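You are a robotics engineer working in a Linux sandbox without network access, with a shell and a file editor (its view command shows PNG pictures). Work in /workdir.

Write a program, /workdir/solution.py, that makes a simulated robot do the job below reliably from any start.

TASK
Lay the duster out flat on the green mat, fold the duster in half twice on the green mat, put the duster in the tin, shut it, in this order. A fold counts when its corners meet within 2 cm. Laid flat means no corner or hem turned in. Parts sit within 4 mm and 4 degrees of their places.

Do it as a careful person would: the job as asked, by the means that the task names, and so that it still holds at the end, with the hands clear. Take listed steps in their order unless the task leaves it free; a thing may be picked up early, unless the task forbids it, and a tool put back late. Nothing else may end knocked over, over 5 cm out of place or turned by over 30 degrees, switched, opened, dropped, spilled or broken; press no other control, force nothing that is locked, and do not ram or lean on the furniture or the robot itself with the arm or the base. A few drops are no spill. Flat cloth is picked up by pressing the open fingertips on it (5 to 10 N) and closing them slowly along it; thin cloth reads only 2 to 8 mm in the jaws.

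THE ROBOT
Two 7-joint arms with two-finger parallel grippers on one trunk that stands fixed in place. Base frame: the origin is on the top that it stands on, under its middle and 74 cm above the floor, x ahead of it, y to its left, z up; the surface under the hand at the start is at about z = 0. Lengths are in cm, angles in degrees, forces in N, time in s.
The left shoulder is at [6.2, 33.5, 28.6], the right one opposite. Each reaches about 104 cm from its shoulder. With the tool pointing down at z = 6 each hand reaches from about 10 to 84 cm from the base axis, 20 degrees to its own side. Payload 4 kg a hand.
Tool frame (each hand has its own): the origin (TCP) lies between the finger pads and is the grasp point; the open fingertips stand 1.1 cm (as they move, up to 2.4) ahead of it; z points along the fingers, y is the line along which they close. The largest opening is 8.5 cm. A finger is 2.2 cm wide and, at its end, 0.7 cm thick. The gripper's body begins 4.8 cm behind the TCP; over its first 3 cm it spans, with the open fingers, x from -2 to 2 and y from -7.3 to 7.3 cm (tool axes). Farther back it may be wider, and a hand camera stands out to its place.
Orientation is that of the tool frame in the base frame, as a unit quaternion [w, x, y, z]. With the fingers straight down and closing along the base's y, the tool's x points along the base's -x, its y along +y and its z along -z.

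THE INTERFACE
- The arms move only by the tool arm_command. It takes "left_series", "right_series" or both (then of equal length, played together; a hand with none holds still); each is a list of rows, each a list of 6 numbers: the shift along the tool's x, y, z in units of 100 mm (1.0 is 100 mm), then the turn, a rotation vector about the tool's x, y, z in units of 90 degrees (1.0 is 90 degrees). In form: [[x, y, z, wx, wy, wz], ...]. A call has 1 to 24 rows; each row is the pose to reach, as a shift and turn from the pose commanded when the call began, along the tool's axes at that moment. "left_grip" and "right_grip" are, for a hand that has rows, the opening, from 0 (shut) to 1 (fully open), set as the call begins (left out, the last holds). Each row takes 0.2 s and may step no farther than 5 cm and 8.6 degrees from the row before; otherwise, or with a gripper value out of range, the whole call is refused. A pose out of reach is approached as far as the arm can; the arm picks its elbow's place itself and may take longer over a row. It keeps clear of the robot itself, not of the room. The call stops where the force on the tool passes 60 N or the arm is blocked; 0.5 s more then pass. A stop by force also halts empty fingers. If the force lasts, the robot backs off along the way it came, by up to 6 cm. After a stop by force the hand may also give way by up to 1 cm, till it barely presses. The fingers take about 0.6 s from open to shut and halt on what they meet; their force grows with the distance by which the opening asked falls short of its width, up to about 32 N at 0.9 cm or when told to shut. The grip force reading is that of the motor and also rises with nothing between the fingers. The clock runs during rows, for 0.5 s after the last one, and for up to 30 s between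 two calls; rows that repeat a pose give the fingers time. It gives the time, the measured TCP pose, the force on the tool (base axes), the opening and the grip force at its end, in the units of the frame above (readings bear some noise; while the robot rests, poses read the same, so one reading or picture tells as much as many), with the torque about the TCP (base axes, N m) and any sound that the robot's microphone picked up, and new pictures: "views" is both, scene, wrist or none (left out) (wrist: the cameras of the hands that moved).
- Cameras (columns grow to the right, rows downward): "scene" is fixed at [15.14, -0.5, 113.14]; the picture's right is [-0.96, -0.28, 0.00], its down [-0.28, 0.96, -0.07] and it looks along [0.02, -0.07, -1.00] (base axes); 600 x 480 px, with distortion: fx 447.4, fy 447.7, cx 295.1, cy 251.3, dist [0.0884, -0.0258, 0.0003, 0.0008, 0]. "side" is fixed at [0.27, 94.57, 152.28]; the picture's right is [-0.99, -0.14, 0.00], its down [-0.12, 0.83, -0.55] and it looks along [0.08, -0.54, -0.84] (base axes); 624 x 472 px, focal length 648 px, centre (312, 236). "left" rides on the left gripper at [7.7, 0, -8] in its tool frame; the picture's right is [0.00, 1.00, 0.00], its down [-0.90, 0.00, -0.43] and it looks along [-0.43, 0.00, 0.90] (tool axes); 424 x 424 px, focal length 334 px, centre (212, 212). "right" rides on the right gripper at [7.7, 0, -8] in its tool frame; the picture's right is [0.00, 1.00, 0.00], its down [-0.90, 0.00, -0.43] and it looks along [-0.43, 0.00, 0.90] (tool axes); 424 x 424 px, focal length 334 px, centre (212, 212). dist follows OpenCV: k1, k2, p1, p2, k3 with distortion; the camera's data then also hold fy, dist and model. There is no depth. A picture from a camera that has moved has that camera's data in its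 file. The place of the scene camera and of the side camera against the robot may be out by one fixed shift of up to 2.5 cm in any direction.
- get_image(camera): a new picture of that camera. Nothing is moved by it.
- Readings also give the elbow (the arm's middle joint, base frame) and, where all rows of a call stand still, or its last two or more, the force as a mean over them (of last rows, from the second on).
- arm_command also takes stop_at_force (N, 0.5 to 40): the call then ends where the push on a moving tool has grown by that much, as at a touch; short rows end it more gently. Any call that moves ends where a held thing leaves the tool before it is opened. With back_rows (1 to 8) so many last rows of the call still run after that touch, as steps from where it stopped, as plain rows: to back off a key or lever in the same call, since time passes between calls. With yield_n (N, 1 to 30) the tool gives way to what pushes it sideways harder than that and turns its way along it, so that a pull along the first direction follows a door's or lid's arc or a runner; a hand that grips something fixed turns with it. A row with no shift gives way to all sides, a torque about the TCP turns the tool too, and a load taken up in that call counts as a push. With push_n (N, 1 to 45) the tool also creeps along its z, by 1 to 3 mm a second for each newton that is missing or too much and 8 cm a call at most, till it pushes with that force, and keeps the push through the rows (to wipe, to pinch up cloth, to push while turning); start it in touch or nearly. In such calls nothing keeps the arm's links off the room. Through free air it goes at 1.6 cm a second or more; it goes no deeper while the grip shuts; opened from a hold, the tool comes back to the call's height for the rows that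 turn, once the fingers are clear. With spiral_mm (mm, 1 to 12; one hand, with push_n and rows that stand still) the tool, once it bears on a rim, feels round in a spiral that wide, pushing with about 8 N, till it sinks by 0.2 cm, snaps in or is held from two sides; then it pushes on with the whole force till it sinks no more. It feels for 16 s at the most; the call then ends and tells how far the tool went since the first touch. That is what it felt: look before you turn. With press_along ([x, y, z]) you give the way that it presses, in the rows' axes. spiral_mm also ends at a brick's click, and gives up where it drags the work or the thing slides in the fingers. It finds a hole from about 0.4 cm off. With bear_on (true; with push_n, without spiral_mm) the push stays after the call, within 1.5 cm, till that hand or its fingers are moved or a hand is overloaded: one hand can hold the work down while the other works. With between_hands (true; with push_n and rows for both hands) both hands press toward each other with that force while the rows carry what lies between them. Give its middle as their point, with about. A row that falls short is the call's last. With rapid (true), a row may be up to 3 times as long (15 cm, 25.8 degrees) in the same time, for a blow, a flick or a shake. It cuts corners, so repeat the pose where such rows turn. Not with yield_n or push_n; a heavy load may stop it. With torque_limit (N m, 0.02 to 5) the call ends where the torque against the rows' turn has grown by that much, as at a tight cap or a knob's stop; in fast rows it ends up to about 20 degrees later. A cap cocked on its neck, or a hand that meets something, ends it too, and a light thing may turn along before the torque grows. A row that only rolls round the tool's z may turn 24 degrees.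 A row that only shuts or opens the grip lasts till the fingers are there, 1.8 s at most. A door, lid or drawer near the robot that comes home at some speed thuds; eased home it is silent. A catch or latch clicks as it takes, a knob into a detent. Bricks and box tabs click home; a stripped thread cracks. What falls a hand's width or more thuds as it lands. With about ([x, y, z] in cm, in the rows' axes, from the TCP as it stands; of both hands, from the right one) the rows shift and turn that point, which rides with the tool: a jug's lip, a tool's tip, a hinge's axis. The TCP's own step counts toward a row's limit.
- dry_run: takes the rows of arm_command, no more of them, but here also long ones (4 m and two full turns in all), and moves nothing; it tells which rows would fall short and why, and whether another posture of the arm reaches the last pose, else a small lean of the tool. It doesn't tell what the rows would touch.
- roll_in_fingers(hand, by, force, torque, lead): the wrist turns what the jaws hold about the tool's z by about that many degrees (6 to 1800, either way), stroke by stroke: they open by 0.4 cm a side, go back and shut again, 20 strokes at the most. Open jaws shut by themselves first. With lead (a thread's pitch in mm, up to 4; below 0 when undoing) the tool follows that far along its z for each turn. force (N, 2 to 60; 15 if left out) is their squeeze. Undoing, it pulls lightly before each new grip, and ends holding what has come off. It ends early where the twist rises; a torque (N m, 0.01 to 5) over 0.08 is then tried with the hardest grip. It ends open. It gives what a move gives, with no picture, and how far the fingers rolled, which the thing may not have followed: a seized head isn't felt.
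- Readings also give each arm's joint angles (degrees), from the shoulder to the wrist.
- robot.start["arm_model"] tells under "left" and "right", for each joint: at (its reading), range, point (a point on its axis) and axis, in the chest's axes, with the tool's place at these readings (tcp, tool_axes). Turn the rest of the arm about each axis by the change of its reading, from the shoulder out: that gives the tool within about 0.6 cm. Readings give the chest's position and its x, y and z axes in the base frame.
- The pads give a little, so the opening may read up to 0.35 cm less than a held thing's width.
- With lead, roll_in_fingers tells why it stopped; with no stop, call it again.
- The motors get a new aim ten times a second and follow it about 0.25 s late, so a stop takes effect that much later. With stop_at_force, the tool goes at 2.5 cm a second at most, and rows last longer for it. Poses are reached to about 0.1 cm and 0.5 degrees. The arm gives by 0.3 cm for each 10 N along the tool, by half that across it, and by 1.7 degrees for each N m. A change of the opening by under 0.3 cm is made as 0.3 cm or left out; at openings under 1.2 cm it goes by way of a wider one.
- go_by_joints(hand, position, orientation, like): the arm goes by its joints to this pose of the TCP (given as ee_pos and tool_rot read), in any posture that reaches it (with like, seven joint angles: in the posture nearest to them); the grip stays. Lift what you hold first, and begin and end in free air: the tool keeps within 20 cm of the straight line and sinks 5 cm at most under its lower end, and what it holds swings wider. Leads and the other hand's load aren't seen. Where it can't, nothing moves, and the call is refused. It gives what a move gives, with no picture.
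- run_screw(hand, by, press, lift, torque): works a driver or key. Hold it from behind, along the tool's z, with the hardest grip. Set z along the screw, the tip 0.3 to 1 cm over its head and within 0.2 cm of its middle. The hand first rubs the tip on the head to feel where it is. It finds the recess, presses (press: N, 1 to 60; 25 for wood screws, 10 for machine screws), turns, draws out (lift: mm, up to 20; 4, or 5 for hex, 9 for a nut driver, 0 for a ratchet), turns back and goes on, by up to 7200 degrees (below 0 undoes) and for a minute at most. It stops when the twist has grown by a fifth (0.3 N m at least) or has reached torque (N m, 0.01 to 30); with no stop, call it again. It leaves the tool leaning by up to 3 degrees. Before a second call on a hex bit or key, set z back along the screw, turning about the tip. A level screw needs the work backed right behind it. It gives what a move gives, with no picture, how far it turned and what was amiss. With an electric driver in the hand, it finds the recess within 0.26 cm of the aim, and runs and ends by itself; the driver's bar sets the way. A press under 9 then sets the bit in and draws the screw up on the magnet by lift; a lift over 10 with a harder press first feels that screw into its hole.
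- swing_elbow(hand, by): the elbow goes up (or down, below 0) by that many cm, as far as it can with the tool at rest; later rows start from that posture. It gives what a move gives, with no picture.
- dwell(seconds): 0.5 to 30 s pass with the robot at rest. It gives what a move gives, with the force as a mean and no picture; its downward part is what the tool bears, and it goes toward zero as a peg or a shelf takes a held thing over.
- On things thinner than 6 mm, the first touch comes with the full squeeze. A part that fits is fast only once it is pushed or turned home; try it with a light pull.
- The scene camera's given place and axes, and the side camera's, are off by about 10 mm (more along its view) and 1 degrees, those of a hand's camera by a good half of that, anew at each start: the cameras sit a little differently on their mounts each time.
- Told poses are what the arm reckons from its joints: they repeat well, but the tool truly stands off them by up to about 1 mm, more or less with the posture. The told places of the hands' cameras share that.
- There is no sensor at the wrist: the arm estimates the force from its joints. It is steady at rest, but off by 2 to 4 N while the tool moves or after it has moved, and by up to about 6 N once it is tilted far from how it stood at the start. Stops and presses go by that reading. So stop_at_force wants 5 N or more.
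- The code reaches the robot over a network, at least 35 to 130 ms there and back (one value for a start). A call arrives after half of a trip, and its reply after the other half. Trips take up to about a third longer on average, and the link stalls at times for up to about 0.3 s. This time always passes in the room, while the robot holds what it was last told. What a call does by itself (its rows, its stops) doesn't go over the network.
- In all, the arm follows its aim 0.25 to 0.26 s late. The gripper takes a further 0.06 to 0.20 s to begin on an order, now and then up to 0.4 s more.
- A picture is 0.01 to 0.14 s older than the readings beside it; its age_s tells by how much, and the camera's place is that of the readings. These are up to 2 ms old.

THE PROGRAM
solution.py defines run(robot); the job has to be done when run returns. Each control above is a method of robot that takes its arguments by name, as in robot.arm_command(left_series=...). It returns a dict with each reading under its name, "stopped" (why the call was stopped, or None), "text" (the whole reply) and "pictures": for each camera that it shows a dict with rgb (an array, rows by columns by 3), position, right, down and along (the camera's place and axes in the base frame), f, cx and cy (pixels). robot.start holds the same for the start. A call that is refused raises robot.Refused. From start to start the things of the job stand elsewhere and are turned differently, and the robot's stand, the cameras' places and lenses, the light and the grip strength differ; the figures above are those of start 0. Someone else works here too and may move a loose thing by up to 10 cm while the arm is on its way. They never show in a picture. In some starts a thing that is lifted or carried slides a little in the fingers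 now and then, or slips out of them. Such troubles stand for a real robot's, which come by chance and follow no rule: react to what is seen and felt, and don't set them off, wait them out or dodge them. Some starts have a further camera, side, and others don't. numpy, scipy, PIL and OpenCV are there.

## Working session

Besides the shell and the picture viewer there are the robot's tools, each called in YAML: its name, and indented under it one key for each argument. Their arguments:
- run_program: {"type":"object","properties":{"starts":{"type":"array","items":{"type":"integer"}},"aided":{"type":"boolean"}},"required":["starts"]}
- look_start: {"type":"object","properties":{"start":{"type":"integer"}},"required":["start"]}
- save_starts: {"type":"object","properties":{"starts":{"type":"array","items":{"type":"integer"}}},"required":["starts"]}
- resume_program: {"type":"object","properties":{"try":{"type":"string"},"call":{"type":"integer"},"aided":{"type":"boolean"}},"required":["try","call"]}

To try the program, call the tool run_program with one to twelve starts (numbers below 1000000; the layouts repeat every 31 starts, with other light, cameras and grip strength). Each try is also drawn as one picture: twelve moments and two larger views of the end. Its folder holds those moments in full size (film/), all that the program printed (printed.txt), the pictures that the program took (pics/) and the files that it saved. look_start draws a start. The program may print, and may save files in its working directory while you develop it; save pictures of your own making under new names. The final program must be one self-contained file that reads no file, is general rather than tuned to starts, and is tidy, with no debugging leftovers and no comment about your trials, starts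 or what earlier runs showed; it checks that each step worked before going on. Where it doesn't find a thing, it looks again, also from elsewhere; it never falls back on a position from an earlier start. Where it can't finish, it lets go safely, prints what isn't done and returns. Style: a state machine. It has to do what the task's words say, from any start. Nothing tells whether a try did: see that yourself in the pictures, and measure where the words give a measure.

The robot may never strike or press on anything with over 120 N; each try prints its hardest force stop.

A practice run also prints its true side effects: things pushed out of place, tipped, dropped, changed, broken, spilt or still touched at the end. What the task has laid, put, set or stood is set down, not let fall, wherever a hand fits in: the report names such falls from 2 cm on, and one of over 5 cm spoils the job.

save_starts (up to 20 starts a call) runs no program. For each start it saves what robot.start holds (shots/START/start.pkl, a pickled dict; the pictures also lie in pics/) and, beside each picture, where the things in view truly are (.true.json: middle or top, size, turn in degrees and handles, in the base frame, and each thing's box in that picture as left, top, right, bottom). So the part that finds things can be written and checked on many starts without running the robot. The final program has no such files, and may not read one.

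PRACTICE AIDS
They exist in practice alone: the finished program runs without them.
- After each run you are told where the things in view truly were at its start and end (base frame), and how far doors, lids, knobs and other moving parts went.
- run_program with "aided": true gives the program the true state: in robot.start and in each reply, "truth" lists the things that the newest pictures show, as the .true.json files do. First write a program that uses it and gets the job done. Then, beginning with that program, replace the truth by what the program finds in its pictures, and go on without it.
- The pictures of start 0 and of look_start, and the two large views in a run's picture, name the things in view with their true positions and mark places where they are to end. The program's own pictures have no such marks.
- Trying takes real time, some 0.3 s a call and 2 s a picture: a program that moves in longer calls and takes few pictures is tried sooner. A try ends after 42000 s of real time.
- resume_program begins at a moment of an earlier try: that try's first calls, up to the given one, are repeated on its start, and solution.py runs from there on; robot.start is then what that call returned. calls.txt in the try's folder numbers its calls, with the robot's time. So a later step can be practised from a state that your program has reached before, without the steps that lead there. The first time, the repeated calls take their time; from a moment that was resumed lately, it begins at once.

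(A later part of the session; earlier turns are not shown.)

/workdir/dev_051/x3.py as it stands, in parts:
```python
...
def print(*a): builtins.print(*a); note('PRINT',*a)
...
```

View /workdir/m.png

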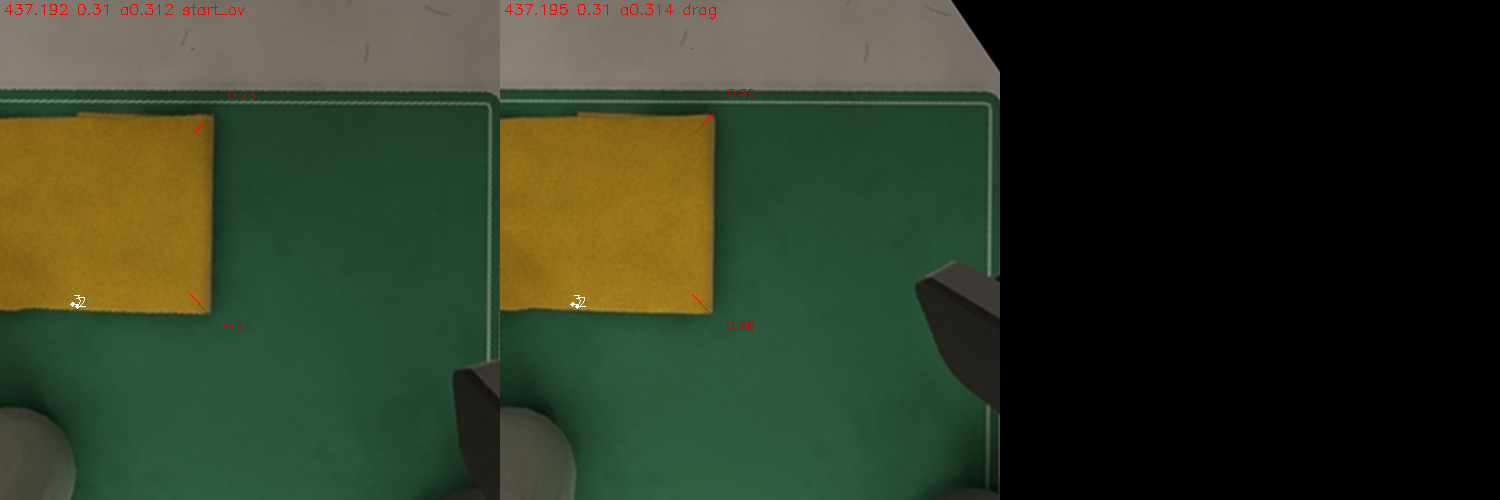

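```bash
cd /workdir; cat > t56.py <<'E'
import sys,glob,re,ast,numpy as np
np.set_printoptions(precision=1,suppress=True,floatmode='fixed',sign=' ',linewidth=200)
for R in sys.argv[1:]:
  for d in sorted(glob.glob(f'runs/{R}_start*')):
    st=None;out={};order=None;pend=False
    for l in open(d+'/log.txt'):
        if l.startswith('STATE'): st=l.split()[1]; pend=True
        if l.startswith('    T'):
            T=np.array(ast.literal_eval(l[6:l.index(' top')])); top=float(l.split(' top ')[1].split()[0])
            if st=='spread' and 'fold_twice' not in out: F=T
            if pend and st=='fold_twice' and order is None:
                near=np.argsort(T[:,1])[:2]; far=np.argsort(T[:,1])[2:]
                order=[*near[np.argsort(F[near,1])],*far[np.argsort(F[far,1])][::-1]]; out['flat']=F[order,2]
            if pend and order and st in('fold_twice','check_folds','stow','check_tin') and st not in out: out[st]=np.r_[T[order,2],top]
            pend=False
    print(d[14:],*[f'{k[-5:]} {v}' for k,v in out.items()])
E
python3 t56.py 049 050 051
```

```text
372 flat [ 0.7  1.0  1.0  2.0] twice [ 0.3  1.3  1.7  0.7  1.9]
377 flat [ 0.3  0.8  0.8  0.3] twice [ 0.7  1.0  1.2  0.3  1.8] folds [ 0.7  0.6  0.5  0.3  2.1] stow [ 0.7  0.6  0.5  0.3  2.1]
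378 flat [ 0.3  1.1  0.9  0.3] twice [ 0.4  1.3  2.2  1.4  2.2] folds [ 2.0  2.2  1.7  1.2  2.2] stow [ 2.0  2.2  1.7  1.2  2.2]
380 flat [ 0.3  0.3  1.1  0.3] twice [ 0.6  0.7  1.3  0.4  1.7] folds [ 1.4  1.4  0.8  0.4  2.0] stow [ 1.4  1.4  0.8  0.4  2.0]
382 flat [ 0.5  0.3  1.0  0.3] twice [ 0.3  0.5  1.4  0.9  1.8]
386 flat [ 0.9  0.3  1.0  0.3] twice [ 0.3  0.4  1.1  0.3  1.7] folds [ 1.4  1.0  0.5  0.3  2.0]
389 flat [ 0.3  0.3  0.7  1.1] twice [ 0.3  0.5  1.3  0.3  1.8] folds [ 1.2  0.8  0.5  0.3  1.9] stow [ 1.2  0.8  0.5  0.3  1.9]
390 flat [ 1.3  0.7  1.1  0.4] twice [ 0.3  1.1  1.3  0.4  1.8] folds [ 1.6  0.7  0.5  0.3  2.1] stow [ 1.6  0.7  0.5  0.3  2.1]
391 flat [ 1.1  1.1  0.8  0.3] twice [ 0.3  1.3  1.0  0.3  1.9] folds [ 1.5  0.5  0.4  0.3  2.4] stow [ 1.5  0.5  0.4  0.3  2.4]
392 flat [ 0.4  0.6  0.3  1.1] twice [ 0.3  0.6  0.4  0.3  1.2] folds [ 1.8  1.4  0.4  0.3  2.4]
393 flat [ 0.7  0.3  1.2  0.3] twice [ 0.3  0.5  1.2  0.5  1.6] folds [ 1.5  1.2  0.6  0.5  2.4] stow [ 1.5  1.2  0.6  0.5  2.4]
398 flat [ 0.3  0.3  1.1  1.3] twice [ 0.8  1.0  1.2  0.3  1.8] folds [ 1.2  1.0  0.8  0.3  1.7] stow [ 1.2  1.0  0.8  0.3  1.7]
406 flat [ 0.3  0.3  0.9  0.5] twice [ 0.3  0.4  1.1  0.3  1.7] folds [ 1.3  1.2  0.7  0.3  1.6] stow [ 1.3  1.2  0.7  0.3  1.6] k_tin [ 1.8  7.3  4.7  0.7  7.3]
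407 flat [ 0.6  0.3  1.0  0.3] twice [ 0.6  0.8  1.1  0.3  1.8] folds [ 1.3  0.8  0.5  0.3  2.4] stow [ 1.3  0.8  0.5  0.3  2.4] k_tin [ 1.3  1.1  0.7  0.5  2.9]
408 flat [ 1.0  0.8  0.9  0.3] twice [ 0.3  1.2  1.3  0.4  1.9] folds [ 1.4  0.6  0.5  0.3  1.6] stow [ 1.4  0.6  0.5  0.3  1.6] k_tin [ 1.5  1.0  0.9  0.6  2.2]
410 flat [ 0.3  1.0  0.9  0.3] twice [ 1.1  1.5  1.2  0.5  1.9] folds [ 0.6  0.6  0.5  0.3  2.4] stow [ 0.6  0.6  0.5  0.3  2.4] k_tin [ 0.9  0.9  0.8  0.6  3.8]
411 flat [ 1.0  1.2  1.1  0.7] twice [ 0.3  2.0  1.2  0.7  2.1] folds [ 1.9  0.6  1.7  0.6  3.3]
412 flat [ 0.3  0.8  1.3  0.3] twice [ 0.7  1.1  1.4  0.5  1.8] folds [ 1.1  0.6  0.5  0.3  2.7] stow [ 1.1  0.6  0.5  0.3  2.7] k_tin [ 0.9  1.0  0.7  0.5  2.7]
413 flat [ 0.6  0.9  1.0  0.3] twice [ 0.3  1.2  1.1  0.4  1.7] folds [ 1.7  0.7  0.5  0.3  2.3] stow [ 1.7  0.7  0.5  0.3  2.3] k_tin [ 1.7  1.0  1.6  0.7  2.4]
414 flat [ 0.3  0.3  1.2  0.3] twice [ 0.5  0.6  1.4  0.3  1.8] folds [ 1.1  1.0  0.5  0.3  2.3] stow [ 1.1  1.0  0.5  0.3  2.3] k_tin [ 1.2  1.1  0.8  1.0  3.7]
415 flat [ 0.3  1.0  1.1  0.8] twice [ 0.5  1.2  1.5  0.3  1.8] folds [ 0.9  0.6  0.5  0.3  1.8] stow [ 0.9  0.6  0.5  0.3  1.8] k_tin [ 0.5  4.3  0.3  1.8  7.3]
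416 flat [ 0.3  1.3  1.0  0.3] twice [ 0.4  1.3  1.3  0.3  1.7] folds [ 1.8  0.6  0.5  0.3  2.1] stow [ 1.8  0.6  0.5  0.3  2.1] k_tin [ 1.9  1.3  0.9  0.6  2.3]
417 flat [ 0.9  0.9  0.9  0.3] twice [ 0.3  1.2  1.2  0.3  1.8] folds [ 1.4  0.6  0.4  0.3  2.5] stow [ 1.4  0.6  0.4  0.3  2.5] k_tin [ 3.0  6.2  0.1  0.9  7.9]
421 flat [ 1.5  0.9  0.9  0.3] twice [ 0.3  1.2  1.1  0.3  1.8] folds [ 2.0  0.6  0.5  0.3  2.6] stow [ 2.0  0.6  0.5  0.3  2.6] k_tin [ 2.3  1.0  1.0  0.5  2.5]
437 flat [ 0.3  1.0  0.9  0.3] twice [ 1.1  1.2  1.2  0.3  1.9] folds [ 1.0  0.4  0.5  0.3  2.5]
438 flat [ 0.6  0.6  1.0  0.3] twice [ 0.5  1.1  1.4  0.4  1.8] folds [ 1.4  0.6  0.5  0.3  2.1] stow [ 1.4  0.6  0.5  0.3  2.1] k_tin [ 1.2  0.6  0.5  0.7  3.4]
439 flat [ 0.3  0.8  0.8  0.3] twice [ 1.0  1.1  1.3  0.4  1.8] folds [ 0.8  0.6  0.5  0.3  2.0] stow [ 0.8  0.6  0.5  0.3  2.0] k_tin [ 0.9  0.8  0.7  0.5  2.0]
442 flat [ 0.3  1.3  0.3  0.3] twice [ 0.5  1.4  0.7  0.6  1.8] folds [ 0.9  0.6  0.5  0.3  1.9] stow [ 0.9  0.6  0.5  0.3  1.9] k_tin [ 1.0  1.0  0.7  0.6  3.1]
443
445 flat [ 0.3  0.3  0.8  0.2] twice [ 0.6  0.7  1.3  1.1  1.8] folds [ 1.0  0.9  0.7  0.5  1.8] stow [ 1.0  0.9  0.7  0.5  1.8]
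447 flat [ 0.4  0.3  1.5  0.3] twice [ 0.3  0.5  1.7  0.3  2.0] folds [ 2.8  1.1  0.9  0.3  2.9] stow [ 2.8  1.1  0.9  0.3  2.9] k_tin [ 0.7  0.5  0.5  0.5  4.2]
451 flat [ 0.4  0.9  0.8  0.3] twice [ 0.3  1.2  1.1  0.6  1.8] folds [ 1.6  0.7  0.5  0.3  1.7] stow [ 1.6  0.7  0.5  0.3  1.7]
452 flat [ 1.4  0.8  1.0  0.4] twice [ 0.3  1.2  1.4  0.5  1.7] folds [ 1.8  0.6  0.5  0.3  2.4] stow [ 1.8  0.6  0.5  0.3  2.4]
458 flat [ 0.3  0.3  1.3  0.2] twice [ 1.1  1.2  1.4  0.4  1.7] folds [ 0.9  0.5  0.5  0.3  2.0] stow [ 0.9  0.5  0.5  0.3  2.0] k_tin [ 1.2  0.9  0.8  0.6  2.2]
459 flat [ 0.3  0.7  0.8  0.3] twice [ 0.6  1.2  1.1  0.3  1.8] folds [ 1.0  0.6  0.4  0.3  2.1] stow [ 1.0  0.6  0.4  0.3  2.1]
462 flat [ 0.3  0.9  1.0  1.0] twice [ 0.5  1.3  1.3  0.3  1.9] folds [ 1.1  0.6  0.5  0.3  1.8] stow [ 1.1  0.6  0.5  0.3  1.8] k_tin [ 1.1  0.8  0.7  0.5  1.9]
```

```bash
cd /workdir; ls dev; wc -l dev/*.py; cat mk.sh; cat dev/main.py
```

```text
arms.py
cloth.py
core.py
eyes.py
fake.py
flat.py
fold.py
fold2.py
fold3.py
fold4.py
full.py
hands.py
lay1.py
lid1.py
lid2.py
main.py
old
s10.py
s11.py
s12.py
s13.py
s14.py
s15.py
s16.py
sc1.py
sc2.py
scene.py
sight.py
spy.py
st4.py
st5.py
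st6.py
st7.py
st8.py
st9.py
tin.py
tri.py
two.py
x3.py
   219 dev/arms.py
   127 dev/cloth.py
   241 dev/core.py
    51 dev/eyes.py
    91 dev/fake.py
   175 dev/flat.py
    50 dev/fold.py
    60 dev/fold2.py
    40 dev/fold3.py
    47 dev/fold4.py
     1 dev/full.py
   250 dev/hands.py
    62 dev/lay1.py
    12 dev/lid1.py
    21 dev/lid2.py
   191 dev/main.py
    70 dev/s10.py
    55 dev/s11.py
    29 dev/s12.py
    29 dev/s13.py
    34 dev/s14.py
    19 dev/s15.py
    35 dev/s16.py
    50 dev/sc1.py
    86 dev/sc2.py
   126 dev/scene.py
   206 dev/sight.py
    28 dev/spy.py
    33 dev/st4.py
    43 dev/st5.py
    24 dev/st6.py
    43 dev/st7.py
    50 dev/st8.py
    37 dev/st9.py
   154 dev/tin.py
   134 dev/tri.py
   100 dev/two.py
    68 dev/x3.py
  3091 total
cd /workdir/dev; cat core.py sight.py cloth.py arms.py eyes.py scene.py hands.py flat.py fold.py tin.py main.py > ../final.py
if [ -n "$1" ]; then cat ../final.py spy.py x3.py $1.py > ../solution.py; else cp ../final.py ../solution.py; fi; cd ..; python3 -m py_compile solution.py


# ---------------------------------------------------------------- the job

MOST_STEPS = 60
LEFT_TO_DO = {"find_things": 0, "make_room": 0, "spread": 0, "unfold": 0, "fold_once": 1, "fold_twice": 1,
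              "check_folds": 1, "put_back": 2, "stow": 2, "check_tin": 2, "shut": 3, "check_lid": 3}
STEPS = ("laying the duster flat on the mat", "folding it twice", "putting it in the tin", "shutting the tin")


class Job:
    """The state machine. Each state looks whether the step before it has worked, acts, and names the next."""

    def __init__(self, robot):
        self.robot, self.arms = robot, Arms(robot)
        self.eyes = Eyes(robot, self.arms)
        self.scene = Scene(self.arms, self.eyes)
        self.hands = Hands(self.arms, self.eyes, self.scene)
        self.spreader = Spreader(self.hands)
        self.tin_moves = self.drags = self.lays = self.tugs = self.idle = self.restarts = self.troubles = 0
        self.least_flaw, self.rubbed = np.inf, []
        self.flat = self.tin_home = None
        self.pressed_home = False

    def run(self):
        state = "find_things"
        for _ in range(MOST_STEPS):
            try:
                state, self.troubles = getattr(self, state)(), 0
            except (Trouble, self.robot.Refused) as trouble:
                print(f"{state}: {trouble}")
                self.troubles += 1
                self.let_go()
                state = "spread" if state in ("unfold", "fold_once") else state
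            if state == "done":
                return
        print("Not done:", ", ".join(STEPS[LEFT_TO_DO[state]:]))

    def let_go(self):
        """Sets down whatever the hands still hold and takes them clear."""
        arms = self.arms
        try:
            for hand in HANDS:
                if not arms.holds(hand):
                    arms.hold([hand], 1, grip={hand: max(arms.width(hand), 2.5)})
                    if arms.where(hand)[2] < 8:
                        self.hands.lift(hand)
            holding = [hand for hand in HANDS if arms.holds(hand)]
            if len(holding) == 1 and arms.where(holding[0])[2] > 8 and arms.width(holding[0]) < 2:
                self.scene.park(OTHER[holding[0]])
                self.spreader.trail(holding[0], self.scene.mat.yaw - 105, hanging=True)
            elif holding:
                arms.move({hand: arms.where(hand) * (1 - UP) + 1.5 * UP for hand in holding}, step=0.5, stop_at_force=5)
                arms.hold(holding, 2, grip={hand: arms.width(hand) + 2.2 for hand in holding})
                self.hands.lift(*holding)
        except (Trouble, self.robot.Refused):
            arms.hold(HANDS, 2, grip=dict.fromkeys(HANDS, 4.0))
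        self.scene.mind(*(box for box in (self.scene.tin, self.scene.lid) if box))

    def start_over(self, state):
        self.least_flaw, self.tugs, self.rubbed, self.lays, self.restarts = np.inf, 0, [], 2, self.restarts + 1
        return state

    def shift_tin(self, zones, worth):
        """Moves the tin out of some zones, as near its own place as they allow; False if it may stay."""
        scene = self.scene
        scene.measure(scene.tin)
        self.tin_home = self.tin_home or Rect(scene.tin.centre, scene.tin.yaw, TIN_SIDE)
        goal, gain = free_place(scene.tin, self.tin_home, scene.lid, zones)
        self.tin_moves = self.tin_moves + 1 if gain > worth and self.tin_moves < 3 else 0
        if self.tin_moves:
            move_tin(self.arms, scene, goal)
        return self.tin_moves > 0

    def find_things(self):
        self.arms.set_posture("right", PARK["right"])
        self.scene.find_mat()
        self.scene.find_boxes()
        return "make_room"

    def make_room(self):
        mat = self.scene.mat
        zones = [Rect(mat.at(5, -2), mat.yaw, mat.size + [10, 12]), Rect(mat.at(0, -30), mat.yaw, (28, 24))]
        return "make_room" if self.shift_tin(zones, 12) else "spread"

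    def spread(self):
        spreader, mat, outline = self.spreader, self.scene.mat, self.scene.find_duster()
        sheet = outline.fit((SIDE, SIDE)).facing(mat.yaw + 15)
        tips = outline.corner_tips(sheet)
        share, (slack, bulge) = outline.share(sheet), outline.flaws(tips)
        short = np.array([dist(tip.place, corner) for tip, corner in zip(tips, sheet.corners())])
        turned_in = short + [0.6 * (0 < tip.quality < 0.55) for tip in tips]
        flaw, k = max(slack, 1.4 * bulge, 40 * (0.985 - share), short.max()), turned_in.argmax()
        self.idle = self.idle + 1 if flaw > self.least_flaw - 0.15 else 0
        self.least_flaw, self.tugs = min(flaw, self.least_flaw), self.tugs + 1
        placed = spare(sheet, mat) > -0.4 - 0.15 * self.tugs
        allowed = 3.2 if self.idle >= 3 else min(1.0 + 0.15 * (self.lays + self.tugs) + 1.0 * (not placed), 3.2)
        if flaw < 3.2 and turned_in[k] > 1.35 + 0.1 * len(self.rubbed) and self.rubbed.count(k) < 3 and len(self.rubbed) < 5:
            self.rubbed.append(k)
            spreader.rub_out(outline, tips[k], sheet.corners()[k], self.rubbed.count(k) == 2)
        elif flaw < allowed and placed:
            self.flat = outline, tips
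            return "fold_once"
        elif flaw < allowed and self.tugs < 12:
            self.least_flaw = np.inf
            spreader.place(outline, sheet, tips)
        elif flaw < 7.5 and bulge < 2.9 and self.idle < (3 if flaw < 3.2 else 2) and self.tugs < 10:
            spreader.smooth(outline, sheet, tips, self.idle + self.troubles)
        else:
            self.least_flaw, self.tugs, self.rubbed = np.inf, 0, []
            self.open_heap(outline, share)
        return "spread"

    def open_heap(self, outline, share):
        """Draws a heap out by one corner, or lays it anew by two, as far as it has got."""
        spreader = self.spreader
        heaped = outline.centre[1] < self.scene.mat.centre[1] - 22 or self.scene.tin.outside(outline.centre) < 0
        pair = None if heaped else spreader.plan_lay(outline, self.lays > 0 and share < 0.62, self.troubles)
        if pair:
            self.lays += 1
            spreader.lay(outline, pair)
        else:
            self.drags += 1
            spreader.drag(outline, self.drags - 1)

    def unfold(self):
        """Lifts a badly folded duster by the open corner of its top layer, so that it falls open."""
        outline = self.scene.find_duster()
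        self.spreader.drag(outline, 0, outline.farthest(self.scene.mat.yaw + 135))
        return "spread"

    def fold_once(self):
        self.tugs = 0
        fold_sheet(self.hands, *self.flat)
        return "fold_twice"

    def packet(self, outline, allowed):
        """The square that the twice folded duster fills, or None where its corners do not meet."""
        square = outline.fit((FOLDED, FOLDED))
        return square if sum(outline.misfit(square)) < allowed + 0.5 * self.restarts else None

    def fold_twice(self):
        mat, outline = self.scene.mat, self.scene.find_duster()
        strip = outline.fit((SIDE, FOLDED)).facing(mat.yaw + 90)
        short, over = outline.misfit(strip)
        askew = strip.size[0] < SIDE or mat.outside(strip.corners()).max() > 2.5
        if askew or over > 0.9 + 0.4 * self.restarts or short > 5.5 - self.tugs:
            return self.start_over("unfold")
        if short > 1.6 + self.tugs / 2:
            self.tugs += 1
            straighten_strip(self.spreader, outline, strip)
            return "fold_twice"
        fold_strip(self.hands, outline, strip)
        return "check_folds"

    def check_folds(self):
        return "put_back" if self.packet(self.scene.find_duster(), 0.95) else self.start_over("unfold")

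    def put_back(self):
        return "put_back" if self.shift_tin([Rect(self.scene.duster, self.scene.mat.yaw, FOLDED + 3)], 3) else "stow"

    def stow(self):
        outline = self.scene.find_duster()
        packet = self.packet(outline, 1.5)
        if packet is None:
            return self.start_over("make_room")
        stow_packet(self.hands, outline, packet.facing(self.scene.mat.yaw - 90))
        return "check_tin"

    def check_tin(self):
        return "shut" if lies_in_tin(self.scene.measure(self.scene.tin), self.scene.tin) else self.start_over("make_room")

    def shut(self):
        self.scene.measure(self.scene.lid)
        self.pressed_home = put_lid_on(self.arms, self.scene)
        return "check_lid"

    def check_lid(self):
        tin, lid, knob = self.scene.tin, self.scene.lid, self.scene.find_knob()
        if self.pressed_home and dist(knob, tin.centre) < 1.2:
            return "done"
        self.pressed_home = False
        if tin.outside(knob) < TIN_SIDE / np.sqrt(2) and dist(knob, lid.centre) > 3:
            take_lid_off(self.arms, self.scene, knob)
            return "check_lid"
        lid.centre = knob
        return "check_tin"


def run(robot):
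    Job(robot).run()
```

```bash
cd /workdir; cat dev/core.py; cat dev/arms.py
```

```text
from collections import namedtuple
from itertools import product

import cv2
import numpy as np
from scipy.ndimage import gaussian_filter1d, maximum_filter1d
from scipy.optimize import least_squares, minimize
from scipy.spatial.transform import Rotation as Rot

# ---------------------------------------------------------------- geometry

HANDS = ("left", "right")
OTHER = {"left": "right", "right": "left"}
SHOULDER = {"left": np.array([6.0, 33.0, 28.6]), "right": np.array([6.0, -33.0, 28.6])}
UPPER_ARM, FOREARM, WRIST_TO_TCP = 42.1, 31.5, 31.0
JOINT_SIGNS = np.array([-1, 1, 1, 1, 1, 1, 1])
TCP_TO_TIP = 2.3
FULL_OPENING, FINGER, FINGER_LINK = 8.5, 0.7, 5.7
SAFE_GAP = 2.5
UP = np.array([0, 0, 1.0, 0, 0, 0])

# Balls that enclose the hand: x, y, z in the tool frame, and radius.
HAND_BALLS = np.array([
    [0, 1.8, 0.6, 1.3], [0, -1.8, 0.6, 1.3], [0, 2.4, -2.2, 1.7], [0, -2.4, -2.2, 1.7],
    [0, 4.6, -6.3, 2.5], [0, -4.6, -6.3, 2.5], [0, 0, -6.3, 2.8], [0, 0, -11, 4.4], [-4.2, 0, -10.5, 2.6],
    [7.9, 0, -9.3, 2.2], [4.8, 2.6, -15, 2.7], [4.8, -2.6, -15, 2.7],
    [0, 0, -17.5, 4.3], [0, 0, -24, 4.3], [0, 0, -31, 5.5]])

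# The robot's fixed parts as rods: one end, other end, radius.
FIXED_RODS = [((6, 33, 0), (6, 33, 16), 4.8), ((6, -33, 0), (6, -33, 16), 4.8),
              ((6, 33, 16), (6, 33, 29), 6.2), ((6, -33, 16), (6, -33, 29), 6.2),
              ((0, 0, -1), (0, 0, 0), 5.6), ((0, 0, 0), (0, 0, 9), 3.2), ((6.6, -2.2, 12), (6.6, 2.2, 12), 1.5),
              ((6.6, 2.2, 12), (-10, 2.2, 12), 1.5), ((6.6, -2.2, 12), (-10, -2.2, 12), 1.5),
              ((0, 0, 12), (-16, 0, 74), 2.8)]


def unit(deg):
    return np.array([np.cos(np.radians(deg)), np.sin(np.radians(deg))])


def heading(v):
    return np.degrees(np.arctan2(v[1], v[0]))


def nearest(angle, to, period=360):
    return to + (angle - to + period / 2) % period - period / 2


def dist(a, b):
    return float(np.linalg.norm(np.asarray(a, float) - b))


def pose(xy, z, yaw, lean=0.0, toward=0.0):
    """Fingertip place, heading of the hand's camera side, and lean of the hand's body."""
    return np.r_[xy[0], xy[1], z, yaw, lean * unit(toward)]


def turned(p, xy, turn):
    """Pose p, taken level to another place and turned about the upright."""
    return pose(xy, p[2], p[3] + turn, np.hypot(*p[4:]), heading(p[4:]) + turn)


def lean_matrix(p):
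    return Rot.from_rotvec(np.c_[-p[:, 5], p[:, 4], np.zeros(len(p))], degrees=True).as_matrix()


def frames(poses):
    """TCP places and tool rotations of poses."""
    p = np.atleast_2d(poses)
    turn = Rot.from_euler("z", p[:, 3:4], degrees=True).as_matrix() * [1, -1, -1]
    rot = lean_matrix(p) @ turn
    return p[:, :3] - TCP_TO_TIP * rot[:, :, 2], rot


def posture(hand, poses):
    """Elbow-up joint angles (degrees, signs of the left arm), elbows and wrists of poses."""
    tcp, rot = frames(poses)
    wrist = tcp - WRIST_TO_TCP * rot[:, :, 2]
    v = wrist - SHOULDER[hand]
    span = np.linalg.norm(v, axis=1)
    swing = np.arctan2(v[:, 1], v[:, 0])
    bend = np.arccos(np.clip((span**2 - UPPER_ARM**2 - FOREARM**2) / (2 * UPPER_ARM * FOREARM), -1, 1))
    lift = np.arccos(v[:, 2] / span) - np.arctan2(FOREARM * np.sin(bend), UPPER_ARM + FOREARM * np.cos(bend))
    upper = Rot.from_euler("ZY", np.c_[swing, lift]).as_matrix()[:, :, 2]
    m = Rot.from_euler("ZY", np.c_[swing, lift + bend]).as_matrix().transpose(0, 2, 1) @ (rot * [-1, -1, 1])
    angles = np.c_[-swing, lift, 0 * lift, bend, np.arctan2(m[:, 1, 2], m[:, 0, 2]),
                   np.arccos(np.clip(m[:, 2, 2], -1, 1)), np.arctan2(m[:, 2, 1], -m[:, 2, 0])]
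    angles = np.degrees(angles)
    angles[:, 6] = nearest(angles[:, 6], -angles[:, 0] - np.atleast_2d(poses)[:, 3])
    return angles, SHOULDER[hand] + UPPER_ARM * upper, wrist


def foresee(hand, angles, poses):
    """Joint angles and elbows along poses, each reached with the least motion of the joints, as the arm does it."""
    q, course = np.radians(angles) * JOINT_SIGNS, []
    for wrist, goal in zip(posture(hand, poses)[2], frames(poses)[1] * [-1, -1, 1]):
        for _ in range(2):
            rot, axes = np.eye(3), []
            for k, angle in enumerate(q):
                axes.append(rot[:, 2 - k % 2])
                rot = Rot.from_rotvec(angle * axes[-1]).as_matrix() @ rot
            elbow, fore = SHOULDER[hand] + UPPER_ARM * axes[2], FOREARM * axes[4]
            levers = [elbow + fore - SHOULDER[hand]] * 3 + [fore] + [0 * fore] * 3
            error = np.r_[wrist - elbow - fore, Rot.from_matrix(goal @ rot.T).as_rotvec()]
            q = q + np.linalg.pinv(np.c_[np.cross(axes, levers), axes].T) @ error
        course.append(np.r_[np.degrees(q) * JOINT_SIGNS, elbow])
    return np.hsplit(np.array(course), [7])


def unwound(hand, poses):
    """Poses with their yaw counted so that the last joint is within half a turn of its middle."""
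    p = np.array(poses, float)
    p[..., 3] += 360 * np.round(posture(hand, p)[0][:, 6] / 360).reshape(p.shape[:-1])
    return p


def roll_excess(hand, xy, yaw):
    """By how much an upright hand's yaw has to change for its last joint to stay well within range."""
    roll = posture(hand, pose(xy, 10, yaw))[0][0, 6]
    return roll - np.clip(roll, -155, 155)


def joint_margin(hand, poses):
    """Degrees left to the nearest joint limit or awkward posture."""
    q = posture(hand, poses)[0]
    return np.min([141 - q[:, 3], q[:, 3] - 15, q[:, 5] - 8, 114 - q[:, 5],
                   170 - abs(q[:, 6]), 110 - abs(q[:, 4])], axis=0)


def balls_round(hand, tcp, rot, elbow):
    """Centres (pose, ball, xyz) and radii of balls round the hand, forearm and upper arm."""
    wrist = tcp - WRIST_TO_TCP * rot[:, :, 2]
    parts = [tcp[:, None] + np.einsum("nij,bj->nbi", rot, HAND_BALLS[:, :3]),
             np.stack([wrist + (elbow - wrist) * t for t in (0.25, 0.5, 0.75, 1)], 1),
             np.stack([elbow + (SHOULDER[hand] - elbow) * t for t in (0.2, 0.4, 0.6)], 1)]
    return np.concatenate(parts, 1), np.r_[HAND_BALLS[:, 3], 4.5, 4.5, 5.5, 6.5, 6.0, 5.5, 5.5]


def arm_balls(hand, poses, elbow=None):
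    return balls_round(hand, *frames(poses), posture(hand, poses)[1] if elbow is None else np.atleast_2d(elbow))


def swept_balls(hand, stops):
    """Balls round the arm while its joints turn evenly from one set of angles to the next."""
    q = np.linspace(stops[:-1], stops[1:], 20).reshape(-1, 7) * JOINT_SIGNS
    upper = Rot.from_euler("ZYZ", q[:, :3], degrees=True)
    fore = upper * Rot.from_euler("YZ", q[:, 3:5], degrees=True)
    rot = (fore * Rot.from_euler("YZ", q[:, 5:], degrees=True)).as_matrix() * [-1, -1, 1]
    elbow = SHOULDER[hand] + upper.apply([0, 0, UPPER_ARM])
    return balls_round(hand, elbow + fore.apply([0, 0, FOREARM]) + WRIST_TO_TCP * rot[:, :, 2], rot, elbow)


def rod_distance(points, a, b):
    a, ab = np.asarray(a, float), np.subtract(b, a)
    t = np.clip((points - a) @ ab / (ab @ ab), 0, 1)
    return np.linalg.norm(points - a - t[..., None] * ab, axis=-1)


def ball_gap(first, second):
    (a, ra), (b, rb) = first, second
    gaps = np.linalg.norm(a[:, :, None] - b[:, None], axis=-1) - ra[:, None] - rb
    return gaps.min(axis=(1, 2))


class Rect:
    """A rectangle that lies level, with the height of its top."""

    def __init__(self, centre, yaw, size, top=0.0):
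        self.centre, self.yaw, self.top = np.array(centre[:2], float), float(yaw), top
        self.size = np.broadcast_to(np.asarray(size, float), 2)

    def axes(self):
        return np.array([unit(self.yaw), unit(self.yaw + 90)])

    def at(self, u, v):
        return self.centre + np.array([u, v]) @ self.axes()

    def facing(self, yaw):
        """The same rectangle, with its first axis the one nearest to yaw."""
        quarters = round((nearest(self.yaw, yaw, 90) - self.yaw) / 90)
        return Rect(self.centre, self.yaw + 90 * quarters, np.roll(self.size, quarters), self.top)

    def corners(self):
        return np.array([self.at(*(self.size / 2 * s)) for s in ((1, 1), (-1, 1), (-1, -1), (1, -1))])

    def rim(self, count=3):
        """Points round the outline, so many to a side."""
        corners = self.corners()
        return np.vstack([np.linspace(a, b, count, endpoint=False) for a, b in zip(corners, np.roll(corners, -1, 0))])

    def outside(self, xy):
        """Signed distance of points from the outline, below zero inside."""
        d = abs((np.asarray(xy)[..., :2] - self.centre) @ self.axes().T) - self.size / 2
        return np.linalg.norm(np.maximum(d, 0), axis=-1) + np.minimum(d.max(axis=-1), 0)

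    def gap(self, points):
        return np.hypot(np.maximum(self.outside(points), 0), np.maximum(points[..., 2] - self.top, 0))


def clearance(hand, poses, boxes=()):
    """Smallest gap of the arm to the table, the robot's fixed parts, its own upper arm and boxes."""
    centres, radii = arm_balls(hand, poses)
    n = len(HAND_BALLS)
    gaps = [(centres[:, 2:, 2] - radii[2:]).min(1) + 1.0,
            ball_gap((centres[:, :n - 1], radii[:n - 1]), (centres[:, -3:], radii[-3:]))]
    gaps += [(rod_distance(centres[:, :-2], a, b) - r - radii[:-2]).min(1) for a, b, r in FIXED_RODS]
    gaps += [(box.gap(centres) - radii).min(1) for box in boxes]
    return np.min(gaps, axis=0)


def room_for(hand, poses, boxes, other=None):
    """Gap (cm) of poses to everything, the other arm's balls included; limits count as gaps."""
    gaps = [clearance(hand, poses, boxes), 1 + joint_margin(hand, poses) / 3,
            (56 - np.linalg.norm(np.atleast_2d(poses)[:, 4:], axis=1)) / 4]
    if other is not None:
        gaps.append(ball_gap(arm_balls(hand, poses), other))
    return np.min(gaps, axis=0)


SWERVES = np.array([(0, 0, 0, yaw, x, y) for yaw in range(-40, 41, 20) for x in range(-40, 41, 8)
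                    for y in range(-40, 41, 8) if np.hypot(x, y) <= 42], float)
SWERVE_COST = ((SWERVES / [1, 1, 1, 40, 24, 24])**2).sum(1)
SWERVE_STEP = (SWERVES[:, None, 3:] - SWERVES[:, 3:]) / [20, 8, 8]
SWERVE_STEP = np.where(abs(SWERVE_STEP).max(-1) > 1, np.inf, 0.4 * (SWERVE_STEP**2).sum(-1))


def swerve(hand, poses, boxes, other, fixed_end):
    """Leans and turns the hand along a fingertip path as little as keeps the arm clear."""
    cost, came_from = np.where(SWERVE_COST == 0, 0, np.inf), []
    for i in range(1, len(poses)):
        beside = other and (other[0][[min(i, len(other[0]) - 1)]], other[1])
        room = room_for(hand, poses[i] + SWERVES, boxes, beside)
        total = cost[:, None] + SWERVE_STEP
        came_from.append(total.argmin(0))
        cost = total.min(0) + SWERVE_COST + 3 * np.maximum(SAFE_GAP - room, 0)**2
    chosen = [SWERVE_COST.argmin() if fixed_end else cost.argmin()]
    for back in came_from[::-1]:
        chosen.append(back[chosen[-1]])
    offsets = SWERVES[chosen[::-1]]
    offsets[1:-1] = (offsets[:-2] + 2 * offsets[1:-1] + offsets[2:]) / 4
    return poses + offsets


# ---------------------------------------------------------------- arms

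MIRROR = {"left": np.ones(7), "right": np.array([-1, 1, -1, 1, -1, 1, -1])}
JOINT_LIMITS = np.array([175, 126, 175, 145, 175, 117, 175])
ELBOW_ROOM = 14.0
SWING_HEIGHT = 16.0


class Trouble(Exception):
    """A step did not go as planned."""


class Arms:
    """Moves both hands through poses given in the base frame."""

    def __init__(self, robot):
        self.robot, self.reading = robot, robot.start
        self.boxes, self.shut = [], dict.fromkeys(HANDS, False)

    def tcp(self, hand):
        w, x, y, z = self.reading[hand + "_tool_rot"]
        return np.array(self.reading[hand + "_ee_pos"], float), Rot.from_quat([x, y, z, w]).as_matrix()

    def width(self, hand):
        return self.reading[hand + "_grip_width"]

    def holds(self, hand):
        """Whether the fingers are shut on something."""
        return self.shut[hand] and self.width(hand) > 0.015

    def force(self, hand):
        return np.array(self.reading[hand + "_wrist_force"], float)

    def angles(self, hand):
        return self.reading[hand + "_joint angles"] * MIRROR[hand]

    def where(self, hand):
        """The hand's pose, with its yaw counted the way the last joint has turned."""
        place, rot = self.tcp(hand)
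        p = pose(place + TCP_TO_TIP * rot[:, 2], place[2] + TCP_TO_TIP * rot[2, 2], 0,
                 np.degrees(np.arccos(np.clip(-rot[2, 2], -1, 1))), heading(-rot[:, 2]))
        p[3] = heading((lean_matrix(p[None])[0].T @ rot)[:, 0])
        p[3] += 360 * np.round((posture(hand, p)[0][0, 6] - self.angles(hand)[6]) / 360)
        return p

    def balls(self, hand):
        return arm_balls(hand, self.where(hand), self.reading[hand + "_elbow"])

    def trace(self, routes, step=3.5, turn=7.5):
        """Evenly spaced poses from where the hands are through their waypoints."""
        ways = {h: [self.where(h)] + list(np.atleast_2d(r)) for h, r in routes.items()}
        legs = max(map(len, ways.values()))
        ways = np.array([w + w[-1:] * (legs - len(w)) for w in ways.values()])
        rows = []
        for a, b in zip(ways.swapaxes(0, 1)[:-1], ways.swapaxes(0, 1)[1:]):
            lean = np.linalg.norm(np.vstack([a, b])[:, 4:], axis=1).max()
            spin = np.linalg.norm((b - a)[:, 3:], axis=1).max() * (1 + lean / 220)
            shift = np.linalg.norm((b - a)[:, :3], axis=1).max() + TCP_TO_TIP * np.radians(spin) / 2
            n = int(np.ceil(max(shift / step, spin / turn, 1)))
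            rows += [a + (b - a) * k / n for k in range(1, n + 1)]
        return dict(zip(routes, np.array(rows).swapaxes(0, 1)))

    def series(self, hand, poses):
        place, rot = self.tcp(hand)
        places, rots = frames(poses)
        turns = Rot.from_matrix(rot.T @ rots).as_rotvec(degrees=True)
        return np.c_[(places - place) @ rot / 10, turns / 90].tolist()

    def play(self, rows, grip=None, views="none", **options):
        """Runs rows of poses, in as many calls as they need; False if a call was stopped."""
        count = len(next(iter(rows.values())))
        self.shut.update({h: opening == 0 for h, opening in (grip or {}).items()})
        for part in np.array_split(np.arange(count), -(-count // 24)):
            call = {h + "_series": self.series(h, r[part]) for h, r in rows.items()}
            call.update({h + "_grip": opening / FULL_OPENING for h, opening in (grip or {}).items()})
            self.reading = self.robot.arm_command(views=views if part[-1] == count - 1 else "none", **call, **options)
            stopped = self.reading["stopped"] or ""
            self.shut.update({h: False for h in HANDS if "thing left the tool" in stopped and h + " hand" in stopped})
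            if stopped or "out of reach" in self.reading["text"]:
                return False
        return True

    def move(self, routes, step=3.5, turn=7.5, **options):
        return self.play(self.trace(routes, step, turn), **options)

    def hold(self, hands, rows, **options):
        return self.play({h: np.tile(self.where(h), (rows, 1)) for h in hands}, **options)

    def margin(self, rows):
        """Smallest gap (cm) along rows of poses; near joint limits count as small gaps."""
        balls = {h: arm_balls(h, rows[h]) if h in rows else self.balls(h) for h in HANDS}
        gaps = [ball_gap(balls["left"], balls["right"])]
        for hand, poses in rows.items():
            gaps += [clearance(hand, poses, self.boxes), 1 + joint_margin(hand, poses) / 3]
        return np.min(gaps, axis=0)

    def steer(self, routes, fixed_end=True, step=2.5):
        """Poses along the routes, with the hands leaned and turned where they lack room."""
        plain = {h: np.vstack([self.where(h), r]) for h, r in self.trace(routes, step, 7.5).items()}
        rows = dict(plain)
        for mind_other in (False, True):
            for hand in rows:
                other = arm_balls(OTHER[hand], rows[OTHER[hand]]) if OTHER[hand] in rows else self.balls(OTHER[hand])
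                if OTHER[hand] in rows and not mind_other:
                    other = None
                if room_for(hand, rows[hand], self.boxes, other)[2:].min(initial=np.inf) < SAFE_GAP - 0.7:
                    rows[hand] = swerve(hand, plain[hand], self.boxes, other, fixed_end)
        return {h: r[1:] for h, r in rows.items()}

    def set_posture(self, hand, p):
        """Takes the arm to pose p with its elbow straight up."""
        place, rot = frames(p)
        angles = posture(hand, p)[0][0] * MIRROR[hand]
        x, y, z, w = Rot.from_matrix(rot[0]).as_quat()
        self.reading = self.robot.go_by_joints(hand=hand, position=place[0].tolist(),
                                               orientation=[float(w), float(x), float(y), float(z)],
                                               like=angles.tolist())

    def touch(self, hand, p, force=5):
        """Lowers a hand toward pose p till it meets something; False if it meets nothing."""
        return not self.move({hand: p}, step=0.5, stop_at_force=force)

    def press(self, hand, poses, push, **options):
        """Runs rows of poses with the hand pushing straight down."""
        return self.play({hand: np.array(poses)}, push_n=float(np.clip(push, 2, 40)),
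                         press_along=(-self.tcp(hand)[1][2]).tolist(), **options)

    def bear_on(self, hand, p, opening, push):
        """Sets the fingertips on what lies at pose p; gives the force reading that stands for no push."""
        self.move({hand: [p + 4 * UP, p + UP]}, step=2.5, grip={hand: opening})
        zero = np.clip(self.force(hand)[2], -1, 4)
        self.touch(hand, p - 1.6 * UP)
        self.press(hand, [self.where(hand)] * 2, zero + push)
        return zero

    def pinch(self, hand, p, opening, push, inward=None):
        """Presses the open fingertips down at pose p and closes them along what they stand on.

        If inward is given, the finger on that side pins the layers and the other pushes their edges up to it.
        """
        def close(width, force, shift):
            self.press(hand, [self.where(hand) + pose(shift, 0, 0)] * 3, zero + force, grip={hand: width})

        zero, across, stages = self.bear_on(hand, p, opening, push), np.zeros(2), 1
        if inward is not None:
            across, stages = unit(inward), round((opening - 1.4) / 0.7)
        for width in np.linspace(opening, 1.4, stages + 1)[1:]:
            close(width, push, across * (opening - 1.4) / stages / 2)
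        close(0.5, 4, 0.3 * across)
        close(0, 3, 0.15 * unit(p[3]))
        self.hold([hand], 1)
        self.move({hand: self.where(hand) + 0.6 * UP})
        return self.holds(hand)

    def glide(self, routes, fixed_end=True, step=3.5, **options):
        """Moves along routes with the hands leaned as they need; a way without room is refused."""
        rows = self.trace(self.steer(routes, fixed_end, step), 4.4, 7.9)
        if self.margin(rows)[2:].min(initial=np.inf) < -1.0:
            raise Trouble("there is no room for the arms")
        return self.play(rows, **options)

    def strain(self, hand, poses):
        """Whether the elbow would come near a wall along poses, and whether it would stray from being straight up."""
        angles, elbows = foresee(hand, self.angles(hand), poses)
        _, lift, roll, *_ = angles[-1]
        return (min(box.gap(elbows).min() for box in self.boxes) < ELBOW_ROOM,
                abs(roll) > np.clip(25 + 1.5 * lift, 25, 70) or (abs(angles) > JOINT_LIMITS - 2).any())

    def swing(self, hand, goal, **options):
        """Takes an empty hand to a pose by the arm's joints, which sets the elbow straight again."""
        def room(stops):
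            centres, radii = swept_balls(hand, np.vstack([self.angles(hand), posture(hand, stops)[0]]))
            gaps = [(box.gap(centres) - radii).min() for box in self.boxes]
            return min(2.0, *gaps, *room_for(hand, stops, self.boxes, self.balls(OTHER[hand]))[:-1])

        start = self.where(hand)
        if start[2] < SWING_HEIGHT - 1:
            self.glide({hand: start + UP * (SWING_HEIGHT - start[2])}, fixed_end=False)
        end = goal + UP * max(SWING_HEIGHT - goal[2], 0)
        middle = (self.where(hand) + end) / 2
        stops = max([[end]] + [[middle + pose((x, 0), z, 0), end] for z in (4, 14) for x in (0, 8, -8)], key=room)
        if room(stops) < 0:
            return False
        try:
            for stop in stops:
                self.set_posture(hand, stop)
        except self.robot.Refused:
            return False
        return self.glide({hand: goal}, **options)

    def way(self, hand, goal, height=11.0):
        """Rows from a hand to a pose, over what stands on the table and round the robot."""
        start = self.where(hand)
        near = dist(start[:2], goal[:2]) < 7
        rise, drop = (p + UP * max(0 if near else height - p[2], 0) for p in (start, goal))
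        middle, best = (rise + drop) / 2, None
        for x, y, z in ((0, 0, 0), (10, 0, 6), (20, 0, 8), (10, -12, 6), (10, 12, 6), (0, 0, 16)):
            route = [rise, middle + [x, y, z, 0, 0, 0], drop, goal]
            route = [b for a, b in zip([start] + route, route) if dist(a, b) > 0.01] or [goal]
            rows = self.trace(self.steer({hand: route}, step=4.0), 4.4, 7.9)
            gaps = self.margin(rows)
            merit = gaps[1:].min(initial=SAFE_GAP) - min(gaps[0], gaps[-1], SAFE_GAP)
            if best is None or merit > best[0]:
                best = merit, rows if gaps[1:].min(initial=SAFE_GAP) > -1.0 else None
            if merit > -1.2:
                break
        return best[1]

    def travel(self, hand, goal, **options):
        """Takes an empty hand to a pose."""
        rows = self.way(hand, goal)
        if rows and not any(self.strain(hand, rows[hand])) and self.play(rows, **options):
            return
        if not self.swing(hand, goal, **options):
            rows = self.way(hand, goal)
            if not rows or self.strain(hand, rows[hand])[0] or not self.play(rows, **options):
                raise Trouble(f"the {hand} hand does not get through")
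```

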